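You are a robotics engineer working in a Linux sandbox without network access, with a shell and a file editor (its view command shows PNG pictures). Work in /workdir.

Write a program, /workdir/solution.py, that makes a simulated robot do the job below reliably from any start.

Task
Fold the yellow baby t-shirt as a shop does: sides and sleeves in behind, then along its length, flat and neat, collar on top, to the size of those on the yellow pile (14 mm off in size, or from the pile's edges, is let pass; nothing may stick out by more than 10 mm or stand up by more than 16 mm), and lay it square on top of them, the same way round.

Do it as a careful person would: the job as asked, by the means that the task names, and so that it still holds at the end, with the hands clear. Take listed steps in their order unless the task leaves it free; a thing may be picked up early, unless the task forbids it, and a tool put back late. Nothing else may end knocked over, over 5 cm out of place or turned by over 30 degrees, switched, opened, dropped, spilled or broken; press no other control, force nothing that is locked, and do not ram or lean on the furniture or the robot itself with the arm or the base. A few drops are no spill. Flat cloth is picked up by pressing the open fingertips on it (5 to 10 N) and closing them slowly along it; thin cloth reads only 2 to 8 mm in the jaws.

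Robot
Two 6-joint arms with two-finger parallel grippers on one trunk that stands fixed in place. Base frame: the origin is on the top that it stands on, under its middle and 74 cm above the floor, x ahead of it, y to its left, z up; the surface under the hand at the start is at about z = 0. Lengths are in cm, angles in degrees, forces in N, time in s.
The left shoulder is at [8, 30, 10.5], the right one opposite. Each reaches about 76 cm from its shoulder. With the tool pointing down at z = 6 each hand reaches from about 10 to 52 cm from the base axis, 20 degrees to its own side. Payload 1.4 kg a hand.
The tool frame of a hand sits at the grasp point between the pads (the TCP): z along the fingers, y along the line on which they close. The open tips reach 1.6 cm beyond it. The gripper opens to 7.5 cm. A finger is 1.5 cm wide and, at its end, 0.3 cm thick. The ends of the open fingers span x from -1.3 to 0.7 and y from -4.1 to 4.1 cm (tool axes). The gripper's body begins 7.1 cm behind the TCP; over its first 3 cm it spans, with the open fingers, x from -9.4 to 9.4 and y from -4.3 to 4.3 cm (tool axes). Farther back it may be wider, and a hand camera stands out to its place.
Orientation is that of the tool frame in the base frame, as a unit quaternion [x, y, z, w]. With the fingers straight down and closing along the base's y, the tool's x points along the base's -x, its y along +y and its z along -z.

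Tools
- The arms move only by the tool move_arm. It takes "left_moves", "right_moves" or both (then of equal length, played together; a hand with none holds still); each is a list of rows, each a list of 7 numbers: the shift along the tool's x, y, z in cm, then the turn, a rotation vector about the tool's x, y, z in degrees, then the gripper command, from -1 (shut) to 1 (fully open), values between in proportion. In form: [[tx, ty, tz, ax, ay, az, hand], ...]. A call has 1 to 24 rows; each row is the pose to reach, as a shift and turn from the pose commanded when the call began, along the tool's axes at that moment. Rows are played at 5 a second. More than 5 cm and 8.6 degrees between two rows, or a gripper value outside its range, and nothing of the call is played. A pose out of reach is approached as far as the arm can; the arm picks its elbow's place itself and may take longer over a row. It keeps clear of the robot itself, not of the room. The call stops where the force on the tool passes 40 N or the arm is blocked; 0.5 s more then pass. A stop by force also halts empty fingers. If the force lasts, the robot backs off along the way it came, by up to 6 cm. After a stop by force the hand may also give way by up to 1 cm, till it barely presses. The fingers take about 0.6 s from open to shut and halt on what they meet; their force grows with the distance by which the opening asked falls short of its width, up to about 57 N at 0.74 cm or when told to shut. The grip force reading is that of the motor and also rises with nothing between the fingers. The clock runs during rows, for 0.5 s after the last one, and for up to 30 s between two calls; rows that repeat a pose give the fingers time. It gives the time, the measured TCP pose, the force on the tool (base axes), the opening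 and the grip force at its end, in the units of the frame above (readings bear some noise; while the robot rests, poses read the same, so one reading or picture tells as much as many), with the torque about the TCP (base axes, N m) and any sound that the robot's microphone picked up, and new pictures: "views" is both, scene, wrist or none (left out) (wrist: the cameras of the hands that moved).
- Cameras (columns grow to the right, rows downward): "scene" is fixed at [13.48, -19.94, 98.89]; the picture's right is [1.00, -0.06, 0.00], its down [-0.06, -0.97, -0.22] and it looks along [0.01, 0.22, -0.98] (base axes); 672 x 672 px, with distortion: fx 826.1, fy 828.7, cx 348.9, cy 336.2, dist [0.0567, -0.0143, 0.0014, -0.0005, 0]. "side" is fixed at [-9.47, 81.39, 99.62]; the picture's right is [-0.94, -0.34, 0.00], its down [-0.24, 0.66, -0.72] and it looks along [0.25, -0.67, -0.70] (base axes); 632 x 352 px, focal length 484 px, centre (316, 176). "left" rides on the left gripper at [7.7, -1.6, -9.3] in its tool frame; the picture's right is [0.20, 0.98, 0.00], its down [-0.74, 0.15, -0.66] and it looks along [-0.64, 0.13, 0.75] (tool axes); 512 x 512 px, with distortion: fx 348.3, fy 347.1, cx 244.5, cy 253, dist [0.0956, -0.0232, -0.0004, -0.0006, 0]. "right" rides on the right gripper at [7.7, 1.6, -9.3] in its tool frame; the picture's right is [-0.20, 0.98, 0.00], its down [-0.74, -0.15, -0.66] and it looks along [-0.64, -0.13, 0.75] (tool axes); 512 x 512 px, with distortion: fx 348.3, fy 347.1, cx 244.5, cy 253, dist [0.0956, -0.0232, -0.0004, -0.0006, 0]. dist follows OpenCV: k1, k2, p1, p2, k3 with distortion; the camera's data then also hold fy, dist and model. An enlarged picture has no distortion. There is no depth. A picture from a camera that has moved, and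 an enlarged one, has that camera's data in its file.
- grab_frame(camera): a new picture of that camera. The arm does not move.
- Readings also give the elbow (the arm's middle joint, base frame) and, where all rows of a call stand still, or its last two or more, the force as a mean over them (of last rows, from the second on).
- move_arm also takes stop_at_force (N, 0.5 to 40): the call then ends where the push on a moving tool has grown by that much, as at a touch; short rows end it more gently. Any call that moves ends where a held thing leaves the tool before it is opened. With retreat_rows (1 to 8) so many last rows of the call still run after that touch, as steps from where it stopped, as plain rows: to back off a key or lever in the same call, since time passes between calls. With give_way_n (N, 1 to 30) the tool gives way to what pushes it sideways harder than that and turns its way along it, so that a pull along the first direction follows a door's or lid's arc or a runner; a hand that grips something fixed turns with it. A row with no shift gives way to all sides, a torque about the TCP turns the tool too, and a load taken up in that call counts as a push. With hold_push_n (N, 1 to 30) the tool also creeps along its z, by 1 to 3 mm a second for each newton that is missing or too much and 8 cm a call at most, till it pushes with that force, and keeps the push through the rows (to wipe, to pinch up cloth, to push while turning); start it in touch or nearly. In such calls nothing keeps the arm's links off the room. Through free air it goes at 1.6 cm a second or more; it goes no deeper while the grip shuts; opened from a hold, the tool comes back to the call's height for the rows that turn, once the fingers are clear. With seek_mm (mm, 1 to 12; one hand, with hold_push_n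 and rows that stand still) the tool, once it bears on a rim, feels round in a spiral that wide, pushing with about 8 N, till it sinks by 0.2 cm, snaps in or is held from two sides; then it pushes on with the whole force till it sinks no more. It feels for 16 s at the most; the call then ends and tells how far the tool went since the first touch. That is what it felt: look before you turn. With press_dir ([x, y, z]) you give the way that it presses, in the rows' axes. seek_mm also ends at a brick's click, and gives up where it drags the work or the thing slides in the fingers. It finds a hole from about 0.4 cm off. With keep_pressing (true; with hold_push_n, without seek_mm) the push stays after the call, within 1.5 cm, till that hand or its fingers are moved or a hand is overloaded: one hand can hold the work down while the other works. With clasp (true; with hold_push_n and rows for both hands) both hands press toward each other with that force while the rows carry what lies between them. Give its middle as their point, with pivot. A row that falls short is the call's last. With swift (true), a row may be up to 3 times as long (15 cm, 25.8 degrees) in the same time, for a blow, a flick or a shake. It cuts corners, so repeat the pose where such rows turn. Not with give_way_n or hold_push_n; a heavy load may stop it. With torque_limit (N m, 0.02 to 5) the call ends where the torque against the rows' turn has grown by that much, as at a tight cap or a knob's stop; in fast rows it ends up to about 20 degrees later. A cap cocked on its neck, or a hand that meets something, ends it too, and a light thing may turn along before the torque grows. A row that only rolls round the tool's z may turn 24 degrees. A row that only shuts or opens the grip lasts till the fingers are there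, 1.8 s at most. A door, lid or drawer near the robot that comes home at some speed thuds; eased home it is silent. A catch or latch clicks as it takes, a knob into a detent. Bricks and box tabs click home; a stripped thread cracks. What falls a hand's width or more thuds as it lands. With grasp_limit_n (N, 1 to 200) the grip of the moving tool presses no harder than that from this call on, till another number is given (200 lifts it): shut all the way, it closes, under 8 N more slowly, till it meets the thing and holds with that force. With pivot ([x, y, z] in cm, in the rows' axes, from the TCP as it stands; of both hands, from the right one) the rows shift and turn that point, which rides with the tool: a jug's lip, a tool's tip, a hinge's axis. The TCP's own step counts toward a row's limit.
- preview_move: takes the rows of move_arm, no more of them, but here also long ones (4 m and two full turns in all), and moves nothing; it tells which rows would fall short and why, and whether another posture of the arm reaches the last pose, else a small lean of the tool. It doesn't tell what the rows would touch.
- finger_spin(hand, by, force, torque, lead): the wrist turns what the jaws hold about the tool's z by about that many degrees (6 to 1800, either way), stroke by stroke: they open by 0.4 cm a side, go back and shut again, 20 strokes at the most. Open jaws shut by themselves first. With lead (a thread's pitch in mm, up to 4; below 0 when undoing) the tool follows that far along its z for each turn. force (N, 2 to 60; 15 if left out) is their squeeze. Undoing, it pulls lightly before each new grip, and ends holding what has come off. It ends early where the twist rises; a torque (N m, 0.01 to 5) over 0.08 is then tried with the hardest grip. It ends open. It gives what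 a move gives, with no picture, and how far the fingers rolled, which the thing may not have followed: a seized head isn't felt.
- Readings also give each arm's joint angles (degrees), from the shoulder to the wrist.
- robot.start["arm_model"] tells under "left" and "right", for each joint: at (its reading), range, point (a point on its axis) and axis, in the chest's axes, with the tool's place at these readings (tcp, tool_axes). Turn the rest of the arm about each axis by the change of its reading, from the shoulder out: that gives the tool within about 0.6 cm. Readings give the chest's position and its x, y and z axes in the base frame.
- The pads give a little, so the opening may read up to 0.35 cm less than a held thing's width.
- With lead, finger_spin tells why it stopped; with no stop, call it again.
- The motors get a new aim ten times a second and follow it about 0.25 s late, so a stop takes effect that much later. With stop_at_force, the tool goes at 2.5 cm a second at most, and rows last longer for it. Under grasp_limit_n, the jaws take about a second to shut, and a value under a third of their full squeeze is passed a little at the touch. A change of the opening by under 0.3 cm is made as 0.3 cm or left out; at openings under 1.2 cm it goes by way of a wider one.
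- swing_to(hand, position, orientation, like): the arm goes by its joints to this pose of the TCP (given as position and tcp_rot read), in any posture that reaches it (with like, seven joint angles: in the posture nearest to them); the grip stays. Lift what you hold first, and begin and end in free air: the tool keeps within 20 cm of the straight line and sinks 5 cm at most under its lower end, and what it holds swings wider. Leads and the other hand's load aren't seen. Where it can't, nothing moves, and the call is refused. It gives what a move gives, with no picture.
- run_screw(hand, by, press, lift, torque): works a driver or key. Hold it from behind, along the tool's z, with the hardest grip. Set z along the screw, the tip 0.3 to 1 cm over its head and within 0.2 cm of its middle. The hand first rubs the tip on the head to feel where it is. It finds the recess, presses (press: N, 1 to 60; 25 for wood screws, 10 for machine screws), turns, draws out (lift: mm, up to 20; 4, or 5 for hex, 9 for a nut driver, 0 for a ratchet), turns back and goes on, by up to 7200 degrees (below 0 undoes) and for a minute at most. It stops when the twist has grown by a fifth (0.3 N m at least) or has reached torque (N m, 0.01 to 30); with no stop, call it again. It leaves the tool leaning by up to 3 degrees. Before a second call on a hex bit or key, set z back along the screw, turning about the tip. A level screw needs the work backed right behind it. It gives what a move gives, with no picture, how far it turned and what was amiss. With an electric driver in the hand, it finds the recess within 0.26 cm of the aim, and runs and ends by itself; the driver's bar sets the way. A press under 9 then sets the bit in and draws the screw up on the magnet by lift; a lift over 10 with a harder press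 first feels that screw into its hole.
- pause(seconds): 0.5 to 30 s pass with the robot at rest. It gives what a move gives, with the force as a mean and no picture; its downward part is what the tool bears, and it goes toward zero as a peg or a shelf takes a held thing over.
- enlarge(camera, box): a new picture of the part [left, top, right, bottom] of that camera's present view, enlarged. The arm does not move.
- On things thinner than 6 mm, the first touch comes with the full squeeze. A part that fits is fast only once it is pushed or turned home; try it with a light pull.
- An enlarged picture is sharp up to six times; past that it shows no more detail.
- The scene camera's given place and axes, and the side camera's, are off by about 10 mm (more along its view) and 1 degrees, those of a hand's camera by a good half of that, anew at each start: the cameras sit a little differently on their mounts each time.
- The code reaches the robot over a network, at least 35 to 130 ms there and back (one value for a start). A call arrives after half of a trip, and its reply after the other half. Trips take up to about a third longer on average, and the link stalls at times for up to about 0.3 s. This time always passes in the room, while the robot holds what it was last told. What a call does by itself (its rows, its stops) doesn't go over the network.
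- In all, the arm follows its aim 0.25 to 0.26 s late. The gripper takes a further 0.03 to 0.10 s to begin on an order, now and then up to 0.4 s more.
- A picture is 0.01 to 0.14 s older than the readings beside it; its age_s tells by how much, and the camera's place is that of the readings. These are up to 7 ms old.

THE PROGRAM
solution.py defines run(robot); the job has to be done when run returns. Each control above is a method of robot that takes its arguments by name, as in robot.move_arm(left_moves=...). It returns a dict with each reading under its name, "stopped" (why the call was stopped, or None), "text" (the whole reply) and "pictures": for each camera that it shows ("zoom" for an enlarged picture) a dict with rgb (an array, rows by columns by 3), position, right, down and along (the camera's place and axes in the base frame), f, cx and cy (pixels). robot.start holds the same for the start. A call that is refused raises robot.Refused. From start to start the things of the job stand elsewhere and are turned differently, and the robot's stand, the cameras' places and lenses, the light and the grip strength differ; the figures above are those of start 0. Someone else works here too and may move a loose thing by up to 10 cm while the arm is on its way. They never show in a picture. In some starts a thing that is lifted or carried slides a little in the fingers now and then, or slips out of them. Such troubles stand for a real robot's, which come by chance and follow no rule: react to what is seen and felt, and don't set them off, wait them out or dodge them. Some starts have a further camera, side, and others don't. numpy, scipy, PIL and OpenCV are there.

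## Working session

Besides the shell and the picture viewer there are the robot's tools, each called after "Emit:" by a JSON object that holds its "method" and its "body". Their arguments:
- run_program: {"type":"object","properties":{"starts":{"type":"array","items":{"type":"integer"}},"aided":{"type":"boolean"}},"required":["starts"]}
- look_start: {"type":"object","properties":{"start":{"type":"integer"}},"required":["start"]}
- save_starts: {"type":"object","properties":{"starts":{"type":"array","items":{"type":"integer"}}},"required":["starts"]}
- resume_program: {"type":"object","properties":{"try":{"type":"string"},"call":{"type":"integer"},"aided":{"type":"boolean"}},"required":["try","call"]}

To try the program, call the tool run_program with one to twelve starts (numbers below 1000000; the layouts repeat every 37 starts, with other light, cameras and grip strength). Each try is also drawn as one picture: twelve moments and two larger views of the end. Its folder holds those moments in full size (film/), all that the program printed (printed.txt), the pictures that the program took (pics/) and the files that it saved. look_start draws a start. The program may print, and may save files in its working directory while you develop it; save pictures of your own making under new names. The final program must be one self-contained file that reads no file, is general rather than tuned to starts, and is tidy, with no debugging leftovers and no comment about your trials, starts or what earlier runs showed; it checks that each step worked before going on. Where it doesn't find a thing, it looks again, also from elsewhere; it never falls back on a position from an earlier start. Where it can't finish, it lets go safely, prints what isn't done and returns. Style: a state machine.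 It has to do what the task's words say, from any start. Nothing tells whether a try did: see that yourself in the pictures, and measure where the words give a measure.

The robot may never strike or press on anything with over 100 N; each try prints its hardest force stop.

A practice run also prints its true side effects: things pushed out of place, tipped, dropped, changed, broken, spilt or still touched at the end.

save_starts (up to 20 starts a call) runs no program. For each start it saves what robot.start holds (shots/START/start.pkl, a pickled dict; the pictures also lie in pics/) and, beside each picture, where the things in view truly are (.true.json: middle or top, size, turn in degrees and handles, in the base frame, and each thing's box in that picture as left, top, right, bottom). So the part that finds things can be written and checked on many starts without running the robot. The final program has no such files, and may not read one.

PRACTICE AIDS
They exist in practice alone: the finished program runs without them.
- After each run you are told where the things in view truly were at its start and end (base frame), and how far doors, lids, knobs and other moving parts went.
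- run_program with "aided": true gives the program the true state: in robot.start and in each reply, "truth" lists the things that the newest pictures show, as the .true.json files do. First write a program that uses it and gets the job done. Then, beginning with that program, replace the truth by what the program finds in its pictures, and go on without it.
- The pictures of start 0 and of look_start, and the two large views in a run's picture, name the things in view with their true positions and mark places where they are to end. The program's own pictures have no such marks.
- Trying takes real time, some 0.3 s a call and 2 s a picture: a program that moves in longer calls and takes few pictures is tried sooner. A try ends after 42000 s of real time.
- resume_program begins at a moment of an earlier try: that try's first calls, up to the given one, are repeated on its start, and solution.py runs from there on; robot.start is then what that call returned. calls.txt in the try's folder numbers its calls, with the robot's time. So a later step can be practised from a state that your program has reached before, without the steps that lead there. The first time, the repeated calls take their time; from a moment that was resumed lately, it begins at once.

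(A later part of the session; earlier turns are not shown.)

```bash
cd /workdir && cat src/motion.py
```

```text
import copy

import cv2
import numpy as np
from scipy import ndimage, optimize
from scipy.spatial.transform import Rotation

HANDS = ("left", "right")
SIDE = {"left": 1, "right": -1}
OTHER = {"left": "right", "right": "left"}


class Trouble(Exception):
    """A step did not go as it should."""


# ---------------------------------------------------------------- geometry

def heading(degrees):
    angle = np.radians(degrees)
    return np.stack([np.cos(angle), np.sin(angle)], -1)


def bearing(vector):
    vector = np.asarray(vector)
    return np.degrees(np.arctan2(vector[..., 1], vector[..., 0]))


def wrap(degrees, period=360):
    return (degrees + period / 2) % period - period / 2


def unit(vector):
    return np.asarray(vector) / max(np.linalg.norm(vector), 1e-9)


def at(point, height):
    return np.array([point[0], point[1], height], float)


def distance(a, b):
    return float(np.linalg.norm(np.subtract(a, b)))


# ---------------------------------------------------------------- arms

DOWN = Rotation.from_quat([0, 1, 0, 0])
TIP = np.array([0, 0, 1.6])
# Balls (x, y, z, radius) round the left hand, from its fingertips, in tool axes.
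HAND_BALLS = np.array([[-.5, 3, -4.6, 2.5], [-.5, -3, -4.6, 2.5], [-7, 3.5, -9, 2.5], [-7, -3.5, -9, 2.5],
                       [-2.5, 0, -10, 4], [8.7, -1.8, -12.4, 1.6], [-4.6, 0, -17, 4.2]])
RADII = np.r_[HAND_BALLS[:, 3], 4, 5.2, 3.8, 3.8, 7, 4.5, 4.5, 5]
# Capsules (end, end, radius) round the left half of the robot's fixed parts.
BODY = (((.8, 0, 0), (-.3, 0, 5.7), 5.4), ((-.3, 0, 5.7), (-9, 0, 39), 3.2),
        ((6, 30, 0), (6, 30, 11.8), 6.5), ((5.5, 23.6, 3.5), (5.5, 36.4, 3.5), 5.4))
FARTHEST_X = 55.5


def tool_rotation(turns):
    """Tool orientations from rows of (yaw, lean of the fingers along x, along y)."""
    yaw, along_x, along_y = np.radians(np.atleast_2d(turns)).T
    zero = 0 * yaw
    return (Rotation.from_rotvec(np.c_[along_y, -along_x, zero])
            * Rotation.from_rotvec(np.c_[zero, zero, yaw]) * DOWN)


def tool_turns(rotation):
    """The inverse of tool_rotation."""
    fingers = rotation.apply([0, 0, 1])
    lean = np.degrees(np.arccos(np.clip(-fingers[2], -1, 1))) * unit(fingers[:2])
    upright = (tool_rotation([0, *lean])[0] * DOWN.inv()).inv() * rotation
    return np.r_[bearing(-upright.apply([1, 0, 0])), lean]


def body_gap(balls):
    centres = balls[:, :9].copy()
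    centres[..., 1] = np.abs(centres[..., 1])
    gap = np.inf
    for start, end, radius in BODY:
        axis = np.subtract(end, start)
        share = np.clip((centres - start) @ axis / (axis @ axis), 0, 1)
        apart = np.linalg.norm(centres - start - share[..., None] * axis, axis=-1)
        gap = np.minimum(gap, (apart - radius - RADII[:9]).min(-1))
    return gap


def arm_gap(balls, others):
    squares = (balls ** 2).sum(-1)[..., None] + (others ** 2).sum(-1) - 2 * balls @ others.T
    return (np.sqrt(np.maximum(squares, 0)) - RADII[:, None] - RADII).min((-1, -2))


class Arm:
    """Closed-form kinematics of one arm."""

    def __init__(self, model, chest):
        joints = [0, 1, 3, 4, 5, 6]
        point, axis = np.array(model["point"]) + chest, np.array(model["axis"])
        axes = np.array(model["tool_axes"]).T
        tip = np.array(model["tcp"]) + chest + axes @ TIP
        wrist = point[6] + axis[6] * ((point[5] - point[6]) @ axis[6])
        self.range = np.array(model["range"])[joints]
        self.base = point[0][:2]
        self.wrist = axes.T @ (wrist - tip) * [1, 0, 1]
        chain = np.array([[distance(p[:2], self.base), p[2]] for p in (point[1], point[3], point[4], wrist)])
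        self.shoulder, self.links = chain[0], np.linalg.norm(np.diff(chain, axis=0), axis=1)
        self.sign = np.round([axis[0][2], 1, 1, 1, axis[5][0], axis[6][2]])
        self.zero = np.zeros(6)
        self.zero = np.array(model["at"])[joints] - self.solve(tip, axes[None])[0][0]

    def radial(self, point):
        return bearing(np.asarray(point)[..., :2] - self.base)

    def solve(self, tip, axes):
        """Joint angles, their least margin to a limit, and the balls round the arm."""
        upper, fore, last = self.links
        wrist = tip + axes @ self.wrist
        reach = np.linalg.norm(wrist[:, :2] - self.base, axis=1)
        out = (wrist[:, :2] - self.base) / reach[:, None]
        fingers = axes[:, :, 2]
        sideways = fingers[:, 1] * out[:, 0] - fingers[:, 0] * out[:, 1]
        pitch = np.arctan2(fingers[:, 2], (fingers[:, :2] * out).sum(1))
        pitch -= 2 * np.pi * (pitch > np.pi / 2)
        knuckle = np.c_[reach - last * np.cos(pitch), wrist[:, 2] - last * np.sin(pitch)]
        span = knuckle - self.shoulder
        cosine = ((span ** 2).sum(1) - upper ** 2 - fore ** 2) / (2 * upper * fore)
        bend = np.arccos(np.clip(cosine, -1, 1))
        rise = np.arctan2(span[:, 1], span[:, 0]) + np.arctan2(fore * np.sin(bend), upper + fore * np.cos(bend))
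        normal = np.c_[-np.sin(pitch)[:, None] * out, np.cos(pitch)]
        roll = np.arctan2(-(axes[:, :, 1] * normal).sum(1), -(axes[:, :, 0] * normal).sum(1))
        angles = np.degrees(np.c_[np.arctan2(out[:, 1], out[:, 0]), -rise, bend, rise - bend - pitch,
                                  np.arcsin(np.clip(sideways, -1, 1)), roll]) * self.sign + self.zero
        margin = np.minimum(angles - self.range[:, 0], self.range[:, 1] - angles).min(1)
        margin = np.minimum.reduce([margin, 300 * (.995 - np.abs(cosine)), 4 * (reach - 5)])
        elbow = self.shoulder + upper * np.c_[np.cos(rise), np.sin(rise)]
        shoulder, elbow, knuckle = (np.c_[self.base + p[:, :1] * out, p[:, 1]]
                                    for p in (0 * elbow + self.shoulder, elbow, knuckle))
        hand = tip + (axes @ (HAND_BALLS[:, :3] * [1, np.sign(self.base[1]), 1]).T).transpose(0, 2, 1)
        links = [wrist + 6 * normal, knuckle, .7 * knuckle + .3 * elbow, .4 * knuckle + .6 * elbow, elbow,
                 .7 * elbow + .3 * shoulder, .45 * elbow + .55 * shoulder, .2 * elbow + .8 * shoulder]
        return angles, margin, np.concatenate([hand, np.stack(links, 1)], 1)


# ---------------------------------------------------------------- planning and moving

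# Weights on straying from the wished yaw, lean along the jaws' line, and lean across it.
FREE, LOOSE, HOLD, TOUCH = (0, .1, .1), (.1, .1, .1), (1, .4, .4), (4, 40, 4)
YAW_STEPS, LEAN_STEPS = np.arange(-180, 180, 15.), np.arange(-40, 41, 8.)
STRAYS = np.stack(np.meshgrid(YAW_STEPS, LEAN_STEPS, LEAN_STEPS, indexing="ij"), -1)


class Stop:
    """A place on a hand's path: fingertips, the line the jaws close on, and the fingers' lean."""

    def __init__(self, tip, jaws=None, firm=FREE, lean=(0, 0), speed=22):
        self.tip, self.lean = np.array(tip, float), np.array(lean, float)
        self.jaws, self.firm, self.speed = jaws, firm, speed


class Plan:
    """Nodes (tip, yaw, lean) for each hand; marks are the nodes of the stops."""

    def __init__(self, nodes, speeds, marks, cost, clash):
        self.nodes, self.speeds, self.marks, self.cost, self.clash = nodes, speeds, marks, cost, clash
        self.done = 0

    @property
    def feasible(self):
        return self.clash < .8


class Motion:
    """Plans hand orientations that keep the arms clear, and plays the paths."""

    def __init__(self, robot):
        self.robot, self.reading = robot, robot.start
        chest = np.array(robot.start["chest position"])
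        self.arm = {h: Arm(robot.start["arm_model"][h], chest) for h in HANDS}
        self.aim = {h: self.measured(h) for h in HANDS}
        self.grip = {h: self.opening(h) for h in HANDS}
        self.pile = None

    def tip(self, hand):
        rotation = Rotation.from_quat(self.reading[hand + "_tcp_rot"])
        return np.array(self.reading[hand + "_position"]) + rotation.apply(TIP)

    def opening(self, hand):
        return self.reading[hand + "_opening"]

    def measured(self, hand):
        return np.r_[self.tip(hand), tool_turns(Rotation.from_quat(self.reading[hand + "_tcp_rot"]))]

    def balls(self, hand, node):
        return self.arm[hand].solve(node[:3], tool_rotation(node[3:]).as_matrix())[2][0]

    def plan(self, paths):
        """paths gives equally many stops for each hand that moves."""
        steps, marks = [], []
        for i in range(len(next(iter(paths.values())))):
            count = 1
            for hand, path in paths.items():
                way = distance(path[i].tip, path[i - 1].tip if i else self.aim[hand][:3])
                free = FREE in (path[i].firm, path[max(i - 1, 0)].firm)
                count = max(count, int(np.ceil(way / 5)), 4 * (free and (i == 0 or way > 8)))
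            steps.append(count)
            marks.append(sum(steps))
        wishes = {h: self.wishes(h, path, marks) for h, path in paths.items()}
        options = {h: [self.options(h, *node) for node in zip(*wishes[h])] for h in paths}
        balls = {h: [self.balls(h, self.aim[h])] * marks[-1] if h not in paths else None for h in HANDS}
        best = None
        for first in paths:
            nodes, costs, trial = {}, {}, dict(balls)
            for hand in (first, OTHER[first], first) if len(paths) == 2 else (first,):
                nodes[hand], trial[hand], costs[hand] = self.search(
                    hand, wishes[hand][0], options[hand], trial[OTHER[hand]])
            cost, clash = sum(c[0] for c in costs.values()), max(c[1] for c in costs.values())
            if best is None or cost < best.cost:
                speeds = np.repeat([stop.speed for stop in paths[first]], steps)
                best = Plan(nodes, speeds, marks, cost, clash)
            if clash <= 0:
                break
        return best

    def wishes(self, hand, path, marks):
        """The wished node, and its weights, at each step of the path."""
        arm, start, steps = self.arm[hand], self.aim[hand], np.arange(1, marks[-1] + 1)
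        stops = np.array([np.r_[start[:3], start[4:]]] + [
            np.r_[s.tip, s.lean + np.clip(2 * (s.tip[2] - 13), 0, 50) * heading(arm.radial(s.tip))] for s in path])
        nodes = np.array([np.interp(steps, [0] + marks, column) for column in stops.T]).T
        places, yaws, before = [0], [start[3]], None
        for stop, mark in zip(path, marks):
            if stop.jaws is not None or mark == marks[-1]:
                yaw = arm.radial(stop.tip) if stop.jaws is None else stop.jaws + 90
                held = before is not None and FREE not in (before.firm, stop.firm)
                places.append(mark)
                yaws.append(yaws[-1] + (wrap(stop.jaws - before.jaws) if held else wrap(yaw - yaws[-1], 180)))
                before = stop
        firm = np.array([FREE] + [stop.firm for stop in path])
        ahead = np.searchsorted(marks, steps) + 1
        weights = np.where(np.isin(steps, marks)[:, None], firm[ahead], np.minimum(firm[ahead], firm[ahead - 1]))
        return np.insert(nodes, 3, np.interp(steps, places, yaws), axis=1), weights

    def options(self, hand, node, weights):
        """Cost, clearance and balls of every orientation near the wished one."""
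        strays = STRAYS.reshape(-1, 3)
        usable = np.flatnonzero(np.abs(wrap(strays[:, 0], 180)) <= (45 if weights[0] else 90))
        _, margin, balls = self.arm[hand].solve(node[:3], tool_rotation(node[3:] + strays[usable]).as_matrix())
        keep = margin >= min(-3, np.sort(margin)[-30])
        usable, strays, margin, balls = usable[keep], strays[usable[keep]], margin[keep], balls[keep]
        under = balls[:, 2:12, 2] - RADII[2:12]
        if self.pile is not None:
            beside = np.linalg.norm(balls[:, 2:12, :2] - self.pile[:2], axis=-1) - RADII[2:12] - 13
            under = np.minimum(under, np.maximum(beside, under - self.pile[2] - 2))
        gap = np.minimum.reduce([body_gap(balls), under.min(1) + .5, (margin - 2) / 2,
                                 FARTHEST_X - (balls[..., 0] + RADII).max(1) + 1.5])
        along = (strays[:, 1:] * heading(node[3] + strays[:, 0] + 90)).sum(1)
        across = (strays[:, 1:] ** 2).sum(1) - along ** 2
        cost = (weights[0] * (wrap(strays[:, 0], 180) / 20) ** 2 + (weights[1] * along ** 2 + weights[2] * across) / 400
                + .1 * (wrap(node[3] + strays[:, 0] - self.arm[hand].radial(node)) / 90) ** 2)
        return usable, cost, gap, balls

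    def search(self, hand, wishes, options, others):
        """The cheapest smooth chain of orientations, by dynamic programming."""
        yaw_change = np.abs(wrap(YAW_STEPS[:, None] - YAW_STEPS))
        lean_cost = ((LEAN_STEPS[:, None] - LEAN_STEPS) / 16) ** 2
        changes = ((yaw_change / 45) ** 2 + 1e4 * (yaw_change > 60), lean_cost, lean_cost)
        total = np.full(STRAYS.shape[:3], 1e6)
        total[tuple(np.array(total.shape) // 2)] = 0
        tables, gaps = [], []
        for k, (usable, cost, gap, balls) in enumerate(options):
            if others is not None:
                gap = np.minimum(gap, arm_gap(balls, others[k]) - .5)
            for axis, change in enumerate(changes):
                total = np.moveaxis((np.moveaxis(total, axis, -1)[..., None] + change).min(-2), -1, axis)
            own = np.full(total.size, 1e5)
            own[usable] = cost + 4 * np.maximum(0, 1.5 - gap) ** 2
            total = total + own.reshape(total.shape)
            tables.append(total)
            gaps.append(gap)
        nodes, balls, clash, onward = [], [], -np.inf, 0
        for k in reversed(range(len(options))):
            best = np.argmin(tables[k] + onward)
            i, j, m = np.unravel_index(best, total.shape)
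            onward = changes[0][i][:, None, None] + changes[1][j][:, None] + changes[2][m]
            option = min(np.searchsorted(options[k][0], best), len(gaps[k]) - 1)
            nodes.insert(0, wishes[k] + np.r_[0, 0, 0, STRAYS[i, j, m]])
            balls.insert(0, options[k][3][option])
            clash = max(clash, -gaps[k][option] if options[k][0][option] == best else 99)
        nodes = np.array([self.aim[hand]] + nodes)
        nodes[:, 3] = np.degrees(np.unwrap(np.radians(nodes[:, 3])))
        return nodes, balls, (total.min(), clash)

    def play(self, plan, upto=-1, **options):
        """Go on along a plan up to one of its stops."""
        if not plan.feasible:
            raise Trouble("no clear path for the arms")
        first, last = plan.done, plan.marks[upto]
        nodes = {h: np.vstack([self.aim[h], n[first + 1:last + 1]]) for h, n in plan.nodes.items()}
        rows = np.full(last - first, 1e-3)
        for n in nodes.values():
            change = np.diff(n, axis=0)
            rows = np.maximum.reduce([rows, np.linalg.norm(change[:, :3], axis=1) * 5 / plan.speeds[first:last],
                                      np.linalg.norm(change[:, 3:], axis=1) / (22 if options.get("swift") else 7.5)])
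        clock = np.r_[0, np.cumsum(rows)]
        ends = clock[[0] + [m - first for m in plan.marks if first < m <= last]]
        times = np.concatenate([np.linspace(a, b, int(np.ceil(b - a)) + 1)[1:] for a, b in zip(ends, ends[1:])])
        plan.done = last
        self.send({h: np.array([np.interp(times, clock, c) for c in n.T]).T for h, n in nodes.items()}, **options)

    def go(self, paths, **options):
        self.play(self.plan(paths), **options)

    def shift(self, shifts, rows=1, **options):
        """A short straight move with the orientation kept."""
        self.send({h: self.aim[h] + np.linspace(0, np.r_[by, 0, 0, 0], rows + 1)[1:] for h, by in shifts.items()},
                  **options)

    def send(self, nodes, opening=None, over=1, views="none", **options):
        """Play nodes as rows; the jaws go to the opening over the first rows."""
        count = len(next(iter(nodes.values())))
        for start in range(0, count, 24):
            moves, grips = {}, {}
            for hand, n in nodes.items():
                n, back = n[start:start + 24], tool_rotation(self.aim[hand][3:])[0].inv()
                rotation = tool_rotation(n[:, 3:])
                shift = back.apply(n[:, :3] - rotation.apply(TIP) - self.aim[hand][:3]) + TIP
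                grips[hand] = np.interp(np.arange(len(n)) + 1, [0, over],
                                        [self.grip[hand], self.grip[hand] if opening is None else opening])
                moves[hand + "_moves"] = np.c_[shift, (back * rotation).as_rotvec(degrees=True),
                                               np.clip(grips[hand] / 3.75 - 1, -1, 1)].tolist()
            try:
                self.reading = self.robot.move_arm(**moves, **options, views=views if start + 24 >= count else "none")
            except self.robot.Refused as refusal:
                raise Trouble(f"move refused: {refusal}")
            halted = self.reading["stopped"] or ("out of reach" in self.reading["text"] and "a pose is out of reach")
            for hand, n in nodes.items():
                self.aim[hand] = self.measured(hand) if halted else n[start:start + 24][-1].copy()
                self.grip[hand] = grips[hand][-1]
            if halted:
                raise Trouble(halted)
```

```bash
cd /workdir && cat src/vision.py
```

```text
from motion import *

# ---------------------------------------------------------------- pictures

UNSEEN, TABLE, CLOTH, OTHER_THING, GREY = range(5)
FINGER_POINT = np.array([.6, .15, 1.6])
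CLOTH_HEIGHT = .4


def colour_labels(rgb):
    """Sort pixels by their hue, with the wood of the table as the colour reference."""
    smooth = cv2.GaussianBlur(rgb.astype(np.float32), (0, 0), 1)
    red, green, blue = np.log(smooth + 4).transpose(2, 0, 1)
    cold, warm = green - red, green - blue
    dim = smooth.max(2) < .42 * np.percentile(smooth.max(2), 75)
    off_wood = cold + .45 * warm + .075
    wood = ~dim & (cold < -.1) & (warm > .1) & (warm < .55) & (np.abs(off_wood) < .13)
    wood_warm = .3
    if wood.mean() > .05:
        off_wood, wood_warm = off_wood - np.median(off_wood[wood]), np.median(warm[wood])
    labels = np.full(cold.shape, OTHER_THING, np.uint8)
    labels[(warm > .05) & (off_wood > -.08) & ((off_wood < .065) | (cold < -.14))] = TABLE
    labels[(np.hypot(cold, warm) < .13) | dim] = GREY
    labels[(warm > .37 + wood_warm / 2) & (off_wood > .1) & (cold < -.06) & (smooth.max(2) > 30)] = CLOTH
    return labels


class View:
    """A picture with its camera."""

    def __init__(self, picture):
        self.rgb, self.position = picture["rgb"], np.array(picture["position"], float)
        self.axes = np.array([picture["right"], picture["down"], picture["along"]], float)
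        self.lens = np.array([[picture["f"], 0, picture["cx"]], [0, picture.get("fy", picture["f"]), picture["cy"]],
                              [0, 0, 1]], float)
        self.dist = np.array(picture.get("dist", np.zeros(5)), float)
        self.labels = colour_labels(self.rgb)

    def moved(self, change, pivot=None):
        """The view with its camera shifted (cm) and turned (degrees) about a point."""
        other, turn = copy.copy(self), Rotation.from_rotvec(change[3:], degrees=True)
        pivot = self.position if pivot is None else pivot
        other.position, other.axes = pivot + turn.apply(self.position - pivot) + change[:3], turn.apply(self.axes)
        return other

    def pixels(self, points):
        local = (points - self.position) @ self.axes.T
        flat = local[..., :2] / np.maximum(local[..., 2:], 1e-3)
        square = np.minimum((flat ** 2).sum(-1, keepdims=True), 2)
        flat = flat * (1 + self.dist[0] * square + self.dist[1] * square ** 2)
        return flat * np.diag(self.lens)[:2] + self.lens[:2, 2]

    def rays(self, pixels):
        flat = cv2.undistortPoints(np.array(pixels, float).reshape(-1, 1, 2), self.lens, self.dist)[:, 0]
        return np.c_[flat, np.ones(len(flat))]

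    def ground(self, rays, height):
        """Where rays meet a level plane."""
        rays = rays @ self.axes
        return self.position[:2] + rays[:, :2] * (height - self.position[2]) / np.minimum(rays[:, 2:], -.05)


def fingertip_pixel(view, expected):
    """The point of the dark finger that reaches up into a wrist picture near the expected pixel."""
    left, top = np.maximum(np.round(expected).astype(int) - [45, 45], 0)
    patch = cv2.GaussianBlur(view.rgb[top:top + 130, left:left + 90].max(2), (0, 0), 1)
    dark = patch < (np.percentile(patch[:40], 30) + np.percentile(patch[90:], 15)) / 2
    parts = ndimage.label(dark)[0]
    rows, columns = np.nonzero(parts == np.argmax(np.bincount(parts[-1], minlength=2)[1:]) + 1)
    if len(rows) < 400 or rows.min() < 3:
        return None
    return np.array([left + columns[rows <= rows.min() + 2].mean(), top + rows.min()])


def mount_error(view, position, rotation, opening):
    """How far a wrist camera sits from its given place, in its own axes, told by the fingertips."""
    tips = position + rotation.apply((FINGER_POINT + [0, opening / 2, 0]) * [[1, 1, 1], [1, -1, 1]])
    seen = [fingertip_pixel(view, pixel) for pixel in view.pixels(tips)]
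    if any(pixel is None for pixel in seen):
        return None
    fit = optimize.least_squares(lambda shift: np.r_[
        (view.pixels(tips - shift @ view.axes) - seen).ravel() / 2, shift / .6], np.zeros(3))
    return fit.x if fit.cost < 15 else None


# ---------------------------------------------------------------- the table from above

CELL = .2
GRID = np.stack(np.meshgrid(np.arange(-8, 64, CELL), np.arange(-68, 68, CELL), indexing="ij"), -1)


def cells(points):
    return np.moveaxis((np.asarray(points)[..., :2] - GRID[0, 0]) / CELL, -1, 0)


def look_up(grid, points, order=0):
    return ndimage.map_coordinates(grid, cells(points), order=order, mode="nearest")


def disc(radius):
    return cv2.getStructuringElement(cv2.MORPH_ELLIPSE, (2 * round(radius / CELL) + 1,) * 2)


def grown(mask, radius):
    return cv2.dilate(mask.astype(np.uint8), disc(radius)) > 0


def shrunk(mask, radius):
    return ~grown(~mask, radius)


class Map:
    """Labels and colours on a level plane; each view fills in what is still hidden."""

    def __init__(self, views, height=CLOTH_HEIGHT):
        self.height, self.labels = height, np.full(GRID.shape[:2], UNSEEN, np.uint8)
        self.rgb = np.zeros((*GRID.shape[:2], 3), np.uint8)
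        for view in views:
            self.add(view)

    def add(self, view):
        points = np.dstack([GRID, np.full(GRID.shape[:2], self.height)])
        pixels = view.pixels(points).astype(np.float32)
        labels = cv2.remap(view.labels, pixels, None, cv2.INTER_NEAREST)
        labels[np.linalg.norm(GRID - view.position[:2], axis=-1) > 2.2 * (view.position[2] - self.height)] = UNSEEN
        hidden = grown(shrunk(np.isin(self.labels, (UNSEEN, GREY)), 2.5), 3)
        fill = (self.labels == UNSEEN) | (hidden & ~np.isin(labels, (UNSEEN, GREY)))
        self.labels[fill] = labels[fill]
        self.rgb[fill] = cv2.remap(view.rgb, pixels, None, cv2.INTER_LINEAR)[fill]

    def shapes(self):
        """The pieces of yellow cloth, largest first; a print on them counts as cloth."""
        cloth = grown(shrunk(self.labels == CLOTH, .2), .2)
        plain = grown(shrunk((self.labels == TABLE) & ~grown(cloth, .2), .4), .6)
        parts, count = ndimage.label(~plain & ~cloth & (self.labels != UNSEEN))
        small = np.bincount(parts.ravel()) * CELL ** 2 < 70
        prints = small[parts] & shrunk(grown(cloth, 4), 4)
        parts, count = ndimage.label(ndimage.binary_fill_holes(cloth | grown(shrunk(prints, .2), .4) & ~plain))
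        areas = np.bincount(parts.ravel()) * CELL ** 2
        return [Shape(parts == i, self) for i in np.argsort(-areas[1:]) + 1 if areas[i] > 60]


class Shape:
    """One piece of cloth on a map."""

    def __init__(self, mask, table):
        self.mask, self.map = mask, table
        self.area, self.centre = mask.sum() * CELL ** 2, GRID[mask].mean(0)
        self.gap = cv2.GaussianBlur(CELL * np.where(mask, .5 - ndimage.distance_transform_edt(mask),
                                                    ndimage.distance_transform_edt(~mask) - .5), (0, 0), 1)
        contour = max(cv2.findContours(mask.astype(np.uint8), cv2.RETR_EXTERNAL, cv2.CHAIN_APPROX_NONE)[0], key=len)
        ring = ndimage.gaussian_filter1d(GRID[contour[:, 0, 1], contour[:, 0, 0]], 1.5, axis=0, mode="wrap")
        along = np.r_[0, np.cumsum(np.linalg.norm(np.diff(ring, axis=0), axis=1))]
        ring = np.array([np.interp(np.arange(0, along[-1], .25), along, column) for column in ring.T]).T
        tangent = bearing(np.roll(ring, -2, 0) - np.roll(ring, 2, 0))
        self.outward = heading(tangent - 90)
        self.outline = ring + CELL / 2 * self.outward
        self.hidden = grown(shrunk(np.isin(table.labels, (UNSEEN, GREY)) & ~mask, .6), 1.2)
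        self.seen = ~look_up(self.hidden, self.outline)

    def gaps(self, points):
        """Distance outside the outline; below zero inside."""
        return look_up(self.gap, points, 1)

    def farthest(self, direction):
        return self.outline[np.argmax(self.outline @ direction)]

    def print_frame(self):
        """Where the print shows, and which way is up by it: the duck sits above blue waves."""
        red, green, blue = np.log(self.map.rgb + 4.).transpose(2, 0, 1)
        spots = shrunk(self.mask, .4) & (green > np.median(green[self.mask]) - .5)
        pale = spots & (green - blue < .45 * np.median((green - blue)[self.mask]))
        white = shrunk(pale & (green > np.median(green[self.mask]) + .08), .2)
        waves = pale & (green < np.median(green[self.mask]) + .05) & (red - green < .04) & ~grown(white, .6)
        if white.sum() * CELL ** 2 < .5:
            return None
        centre = GRID[white].mean(0)
        below = GRID[waves].mean(0) if waves.sum() * CELL ** 2 > .3 else self.centre
        return Frame(centre, bearing(centre - below))

    def straight_run(self, start, step, longest=10):
        """How far the outline goes on straight from one of its points."""
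        points = np.take(self.outline, start + step * np.arange(2, 4 * longest + 1), axis=0, mode="wrap")
        for count in range(4, len(points)):
            if np.abs((points[:count] - points[0]) @ heading(bearing(points[count] - points[0]) + 90)).max() > .5:
                break
        return (count + 2) / 4

    def cuffs(self):
        """Corners with a stitch line along a short end and a long straight side: (score, corner, end, side)."""
        ring, shade = self.outline, np.log(self.map.rgb[..., :2].sum(2) + 10.)
        bend = wrap(bearing(np.roll(ring, -6, 0) - ring) - bearing(ring - np.roll(ring, 6, 0)))
        found = []
        for i in np.flatnonzero((bend == ndimage.maximum_filter1d(bend, 11, mode="wrap")) & (bend > 40) & self.seen):
            for step in (1, -1):
                end, side = (unit(ring[(i + far) % len(ring)] - ring[(i + near) % len(ring)])
                             for near, far in ((2 * step, 9 * step), (-2 * step, -14 * step)))
                inward = heading(bearing(end) + 90 * step)
                depths, runs = np.meshgrid(np.arange(.5, 2.6, .1), np.arange(.4, 2.2, .2))
                valley = 0
                for skew in (-.25, 0, .25):
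                    spots = (ring[(i + 2 * step) % len(ring)] + runs[..., None] * end
                             + (depths + skew * (runs - 1.3))[..., None] * inward)
                    profile = look_up(shade, spots, 1)
                    dips = np.minimum(profile[:, :-8], profile[:, 8:]) - profile[:, 4:-4]
                    valley = max(valley, np.percentile(dips, 25, axis=0).max())
                score = ((.2 + min(valley / .06, 1)) * (min(self.straight_run(i, -step), 8) / 8) ** 2
                         * (1 if self.straight_run(i, step) < 9 else .3) * (1 if abs(end @ side) < .6 else .3))
                found.append((score, ring[i], end, side))
        return found

    def both_cuffs(self, frame):
        """The likeliest cuff far out on each side of a frame, its left one first."""
        found, pair = self.cuffs(), []
        for sign in (1, -1):
            widest = (sign * frame.local(self.outline)[:, 0]).max()
            pair.append(max(found, key=lambda c: (c[0] + .1) * np.exp((sign * frame.local(c[1])[0] - widest) / 4)))
        return pair


# ---------------------------------------------------------------- fitting outlines

class Frame:
    """Coordinates on the table: across to the left, and along toward the collar."""

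    def __init__(self, origin, angle):
        self.origin, self.angle = np.array(origin, float), float(angle)
        self.up, self.left = heading(angle), heading(angle + 90)

    def point(self, across, along):
        return self.origin + np.multiply.outer(across, self.left) + np.multiply.outer(along, self.up)

    def local(self, points):
        return (np.asarray(points) - self.origin) @ np.array([self.left, self.up]).T

    def side(self, hand):
        """The sign of across on this hand's side."""
        return SIDE[hand] * np.sign(self.left[1])


class Pattern:
    """A symmetric outline, from named edges of its left half that run from the hem to the collar."""

    def __init__(self, *edges):
        points, normals, names = [], [], []
        for name, start, end in edges:
            count = max(2, round(distance(start, end) / .8))
            points += list(np.linspace(start, end, 2 * count + 1)[1::2])
            normals += [heading(bearing(np.subtract(end, start)) - 90)] * count
            names += [name] * count
        self.points, self.normals = (np.vstack([half, np.multiply(half, [-1, 1])]) for half in (points, normals))
        self.names = np.array(names * 2)

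    def misses(self, shape, frame):
        """How far each point of the pattern lies outside the cloth."""
        return shape.gaps(frame.point(*self.points.T))

    def fit(self, shape, angles=np.arange(0, 360, 10), trusted=None):
        """The frame in which the pattern, or its trusted edges, best matches the cloth."""
        use = np.isin(self.names, trusted or self.names)
        points, normals = self.points[use], self.normals[use]
        shifts = np.stack(np.meshgrid(*[np.arange(-12, 12.1, 1.2)] * 2), -1).reshape(-1, 1, 2)
        trials = []
        for angle in angles:
            frame = Frame(shape.centre, angle)
            frame = Frame(frame.point(*-self.points.mean(0)), angle)
            outer, inner = (frame.point(*(points + depth * normals)[::2].T) + shifts for depth in (1, -1))
            miss = np.abs(look_up(shape.gap, outer) - 1) + np.abs(look_up(shape.gap, inner) + 1)
            cost = np.where(look_up(shape.hidden, outer), 2, np.minimum(miss, 4)).mean(1)
            trials.append((cost.min(), *(frame.origin + shifts[np.argmin(cost), 0]), angle))

        def misses(pose):
            spots = Frame(pose[:2], pose[2]).point(*points.T)
            return np.r_[np.where(look_up(shape.hidden, spots), .6, shape.gaps(spots)), (pose - guess) / 30]

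        fits = []
        for _, *guess in sorted(trials)[:3]:
            pose = np.array(guess)
            for scale in (1, .4):
                fit = optimize.least_squares(misses, pose, loss="cauchy", f_scale=scale, x_scale=[1, 1, 4])
                pose = fit.x
            fits.append((fit.cost, *pose))
        _, x, y, angle = min(fits)
        return Frame((x, y), angle)

    def share(self, shape, frame, names=None, side=0, within=1.3):
        """The share of the visible points of some edges that lie on the outline."""
        use = np.isin(self.names, names or self.names) & (side * self.points[:, 0] >= 0)
        use &= ~look_up(shape.hidden, frame.point(*self.points.T))
        return np.mean(np.abs(self.misses(shape, frame)[use]) < within) if use.any() else 0


def register(view, tip, shape, reach, search):
    """Lay a wrist view over a shape: the corrected view, its shift at the fingertips, and how well it fits."""
    height = shape.map.height
    cloth = ndimage.binary_fill_holes(cv2.morphologyEx((view.labels == CLOTH).astype(np.uint8), cv2.MORPH_OPEN,
                                                       np.ones((5, 5), np.uint8)))
    bare = cv2.erode(((view.labels != GREY) & ~cloth).astype(np.uint8), np.ones((7, 7), np.uint8)) > 0
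    edge = cloth & ~ndimage.binary_erosion(cloth, border_value=1) & ndimage.binary_dilation(bare, iterations=7)
    lattice = np.zeros_like(cloth)
    lattice[4::9, 4::9] = True

    def rays_of(mask, every=1):
        pixels = np.argwhere(mask)[::every, ::-1]
        rays = view.rays(pixels) if len(pixels) else np.zeros((0, 3))
        return rays[np.linalg.norm(view.ground(rays, height) - tip[:2], axis=1) < reach]

    edges, inside, outside = rays_of(edge, 3), rays_of(cloth & lattice), rays_of(bare & lattice)
    if len(edges) < 20:
        return view, np.zeros(2), 0
    shifts = np.stack(np.meshgrid(*[np.arange(-search, search + .1, .5)] * 2), -1).reshape(-1, 1, 2)
    cost = .01 * (shifts[:, 0] ** 2).sum(1) / search
    for rays, low, high, sign in ((edges, -1.5, 1.5, 1), (inside, 0, 1.5, 1), (outside, -1.5, 0, 1)):
        if len(rays):
            spots = view.ground(rays, height) + shifts
            miss = np.abs(np.clip(look_up(shape.gap, spots), low, high))
            cost = cost + np.where(look_up(shape.hidden, spots), .4 * (low < 0 < high), miss).mean(1)
    change = np.r_[shifts[np.argmin(cost), 0], 0, 0, 0, 0]
    guess, spread = change.copy(), np.array([1, 1, .4, 3, 3, 3])
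    edges = edges[~look_up(shape.hidden, view.moved(change, tip).ground(edges, height))]
    if len(edges) < 20:
        return view, np.zeros(2), 0
    weights = np.sqrt(40 / len(edges))

    def misses(change):
        return shape.gaps(view.moved(change, tip).ground(edges, height))

    for scale in (.8, .3):
        change = optimize.least_squares(lambda c: np.r_[
            weights * np.sign(misses(c)) * np.sqrt(np.log1p((misses(c) / scale) ** 2)), (c - guess) / spread],
            change, x_scale=spread).x
    return view.moved(change, tip), change[:2], np.mean(np.abs(misses(change)) < .4)
```

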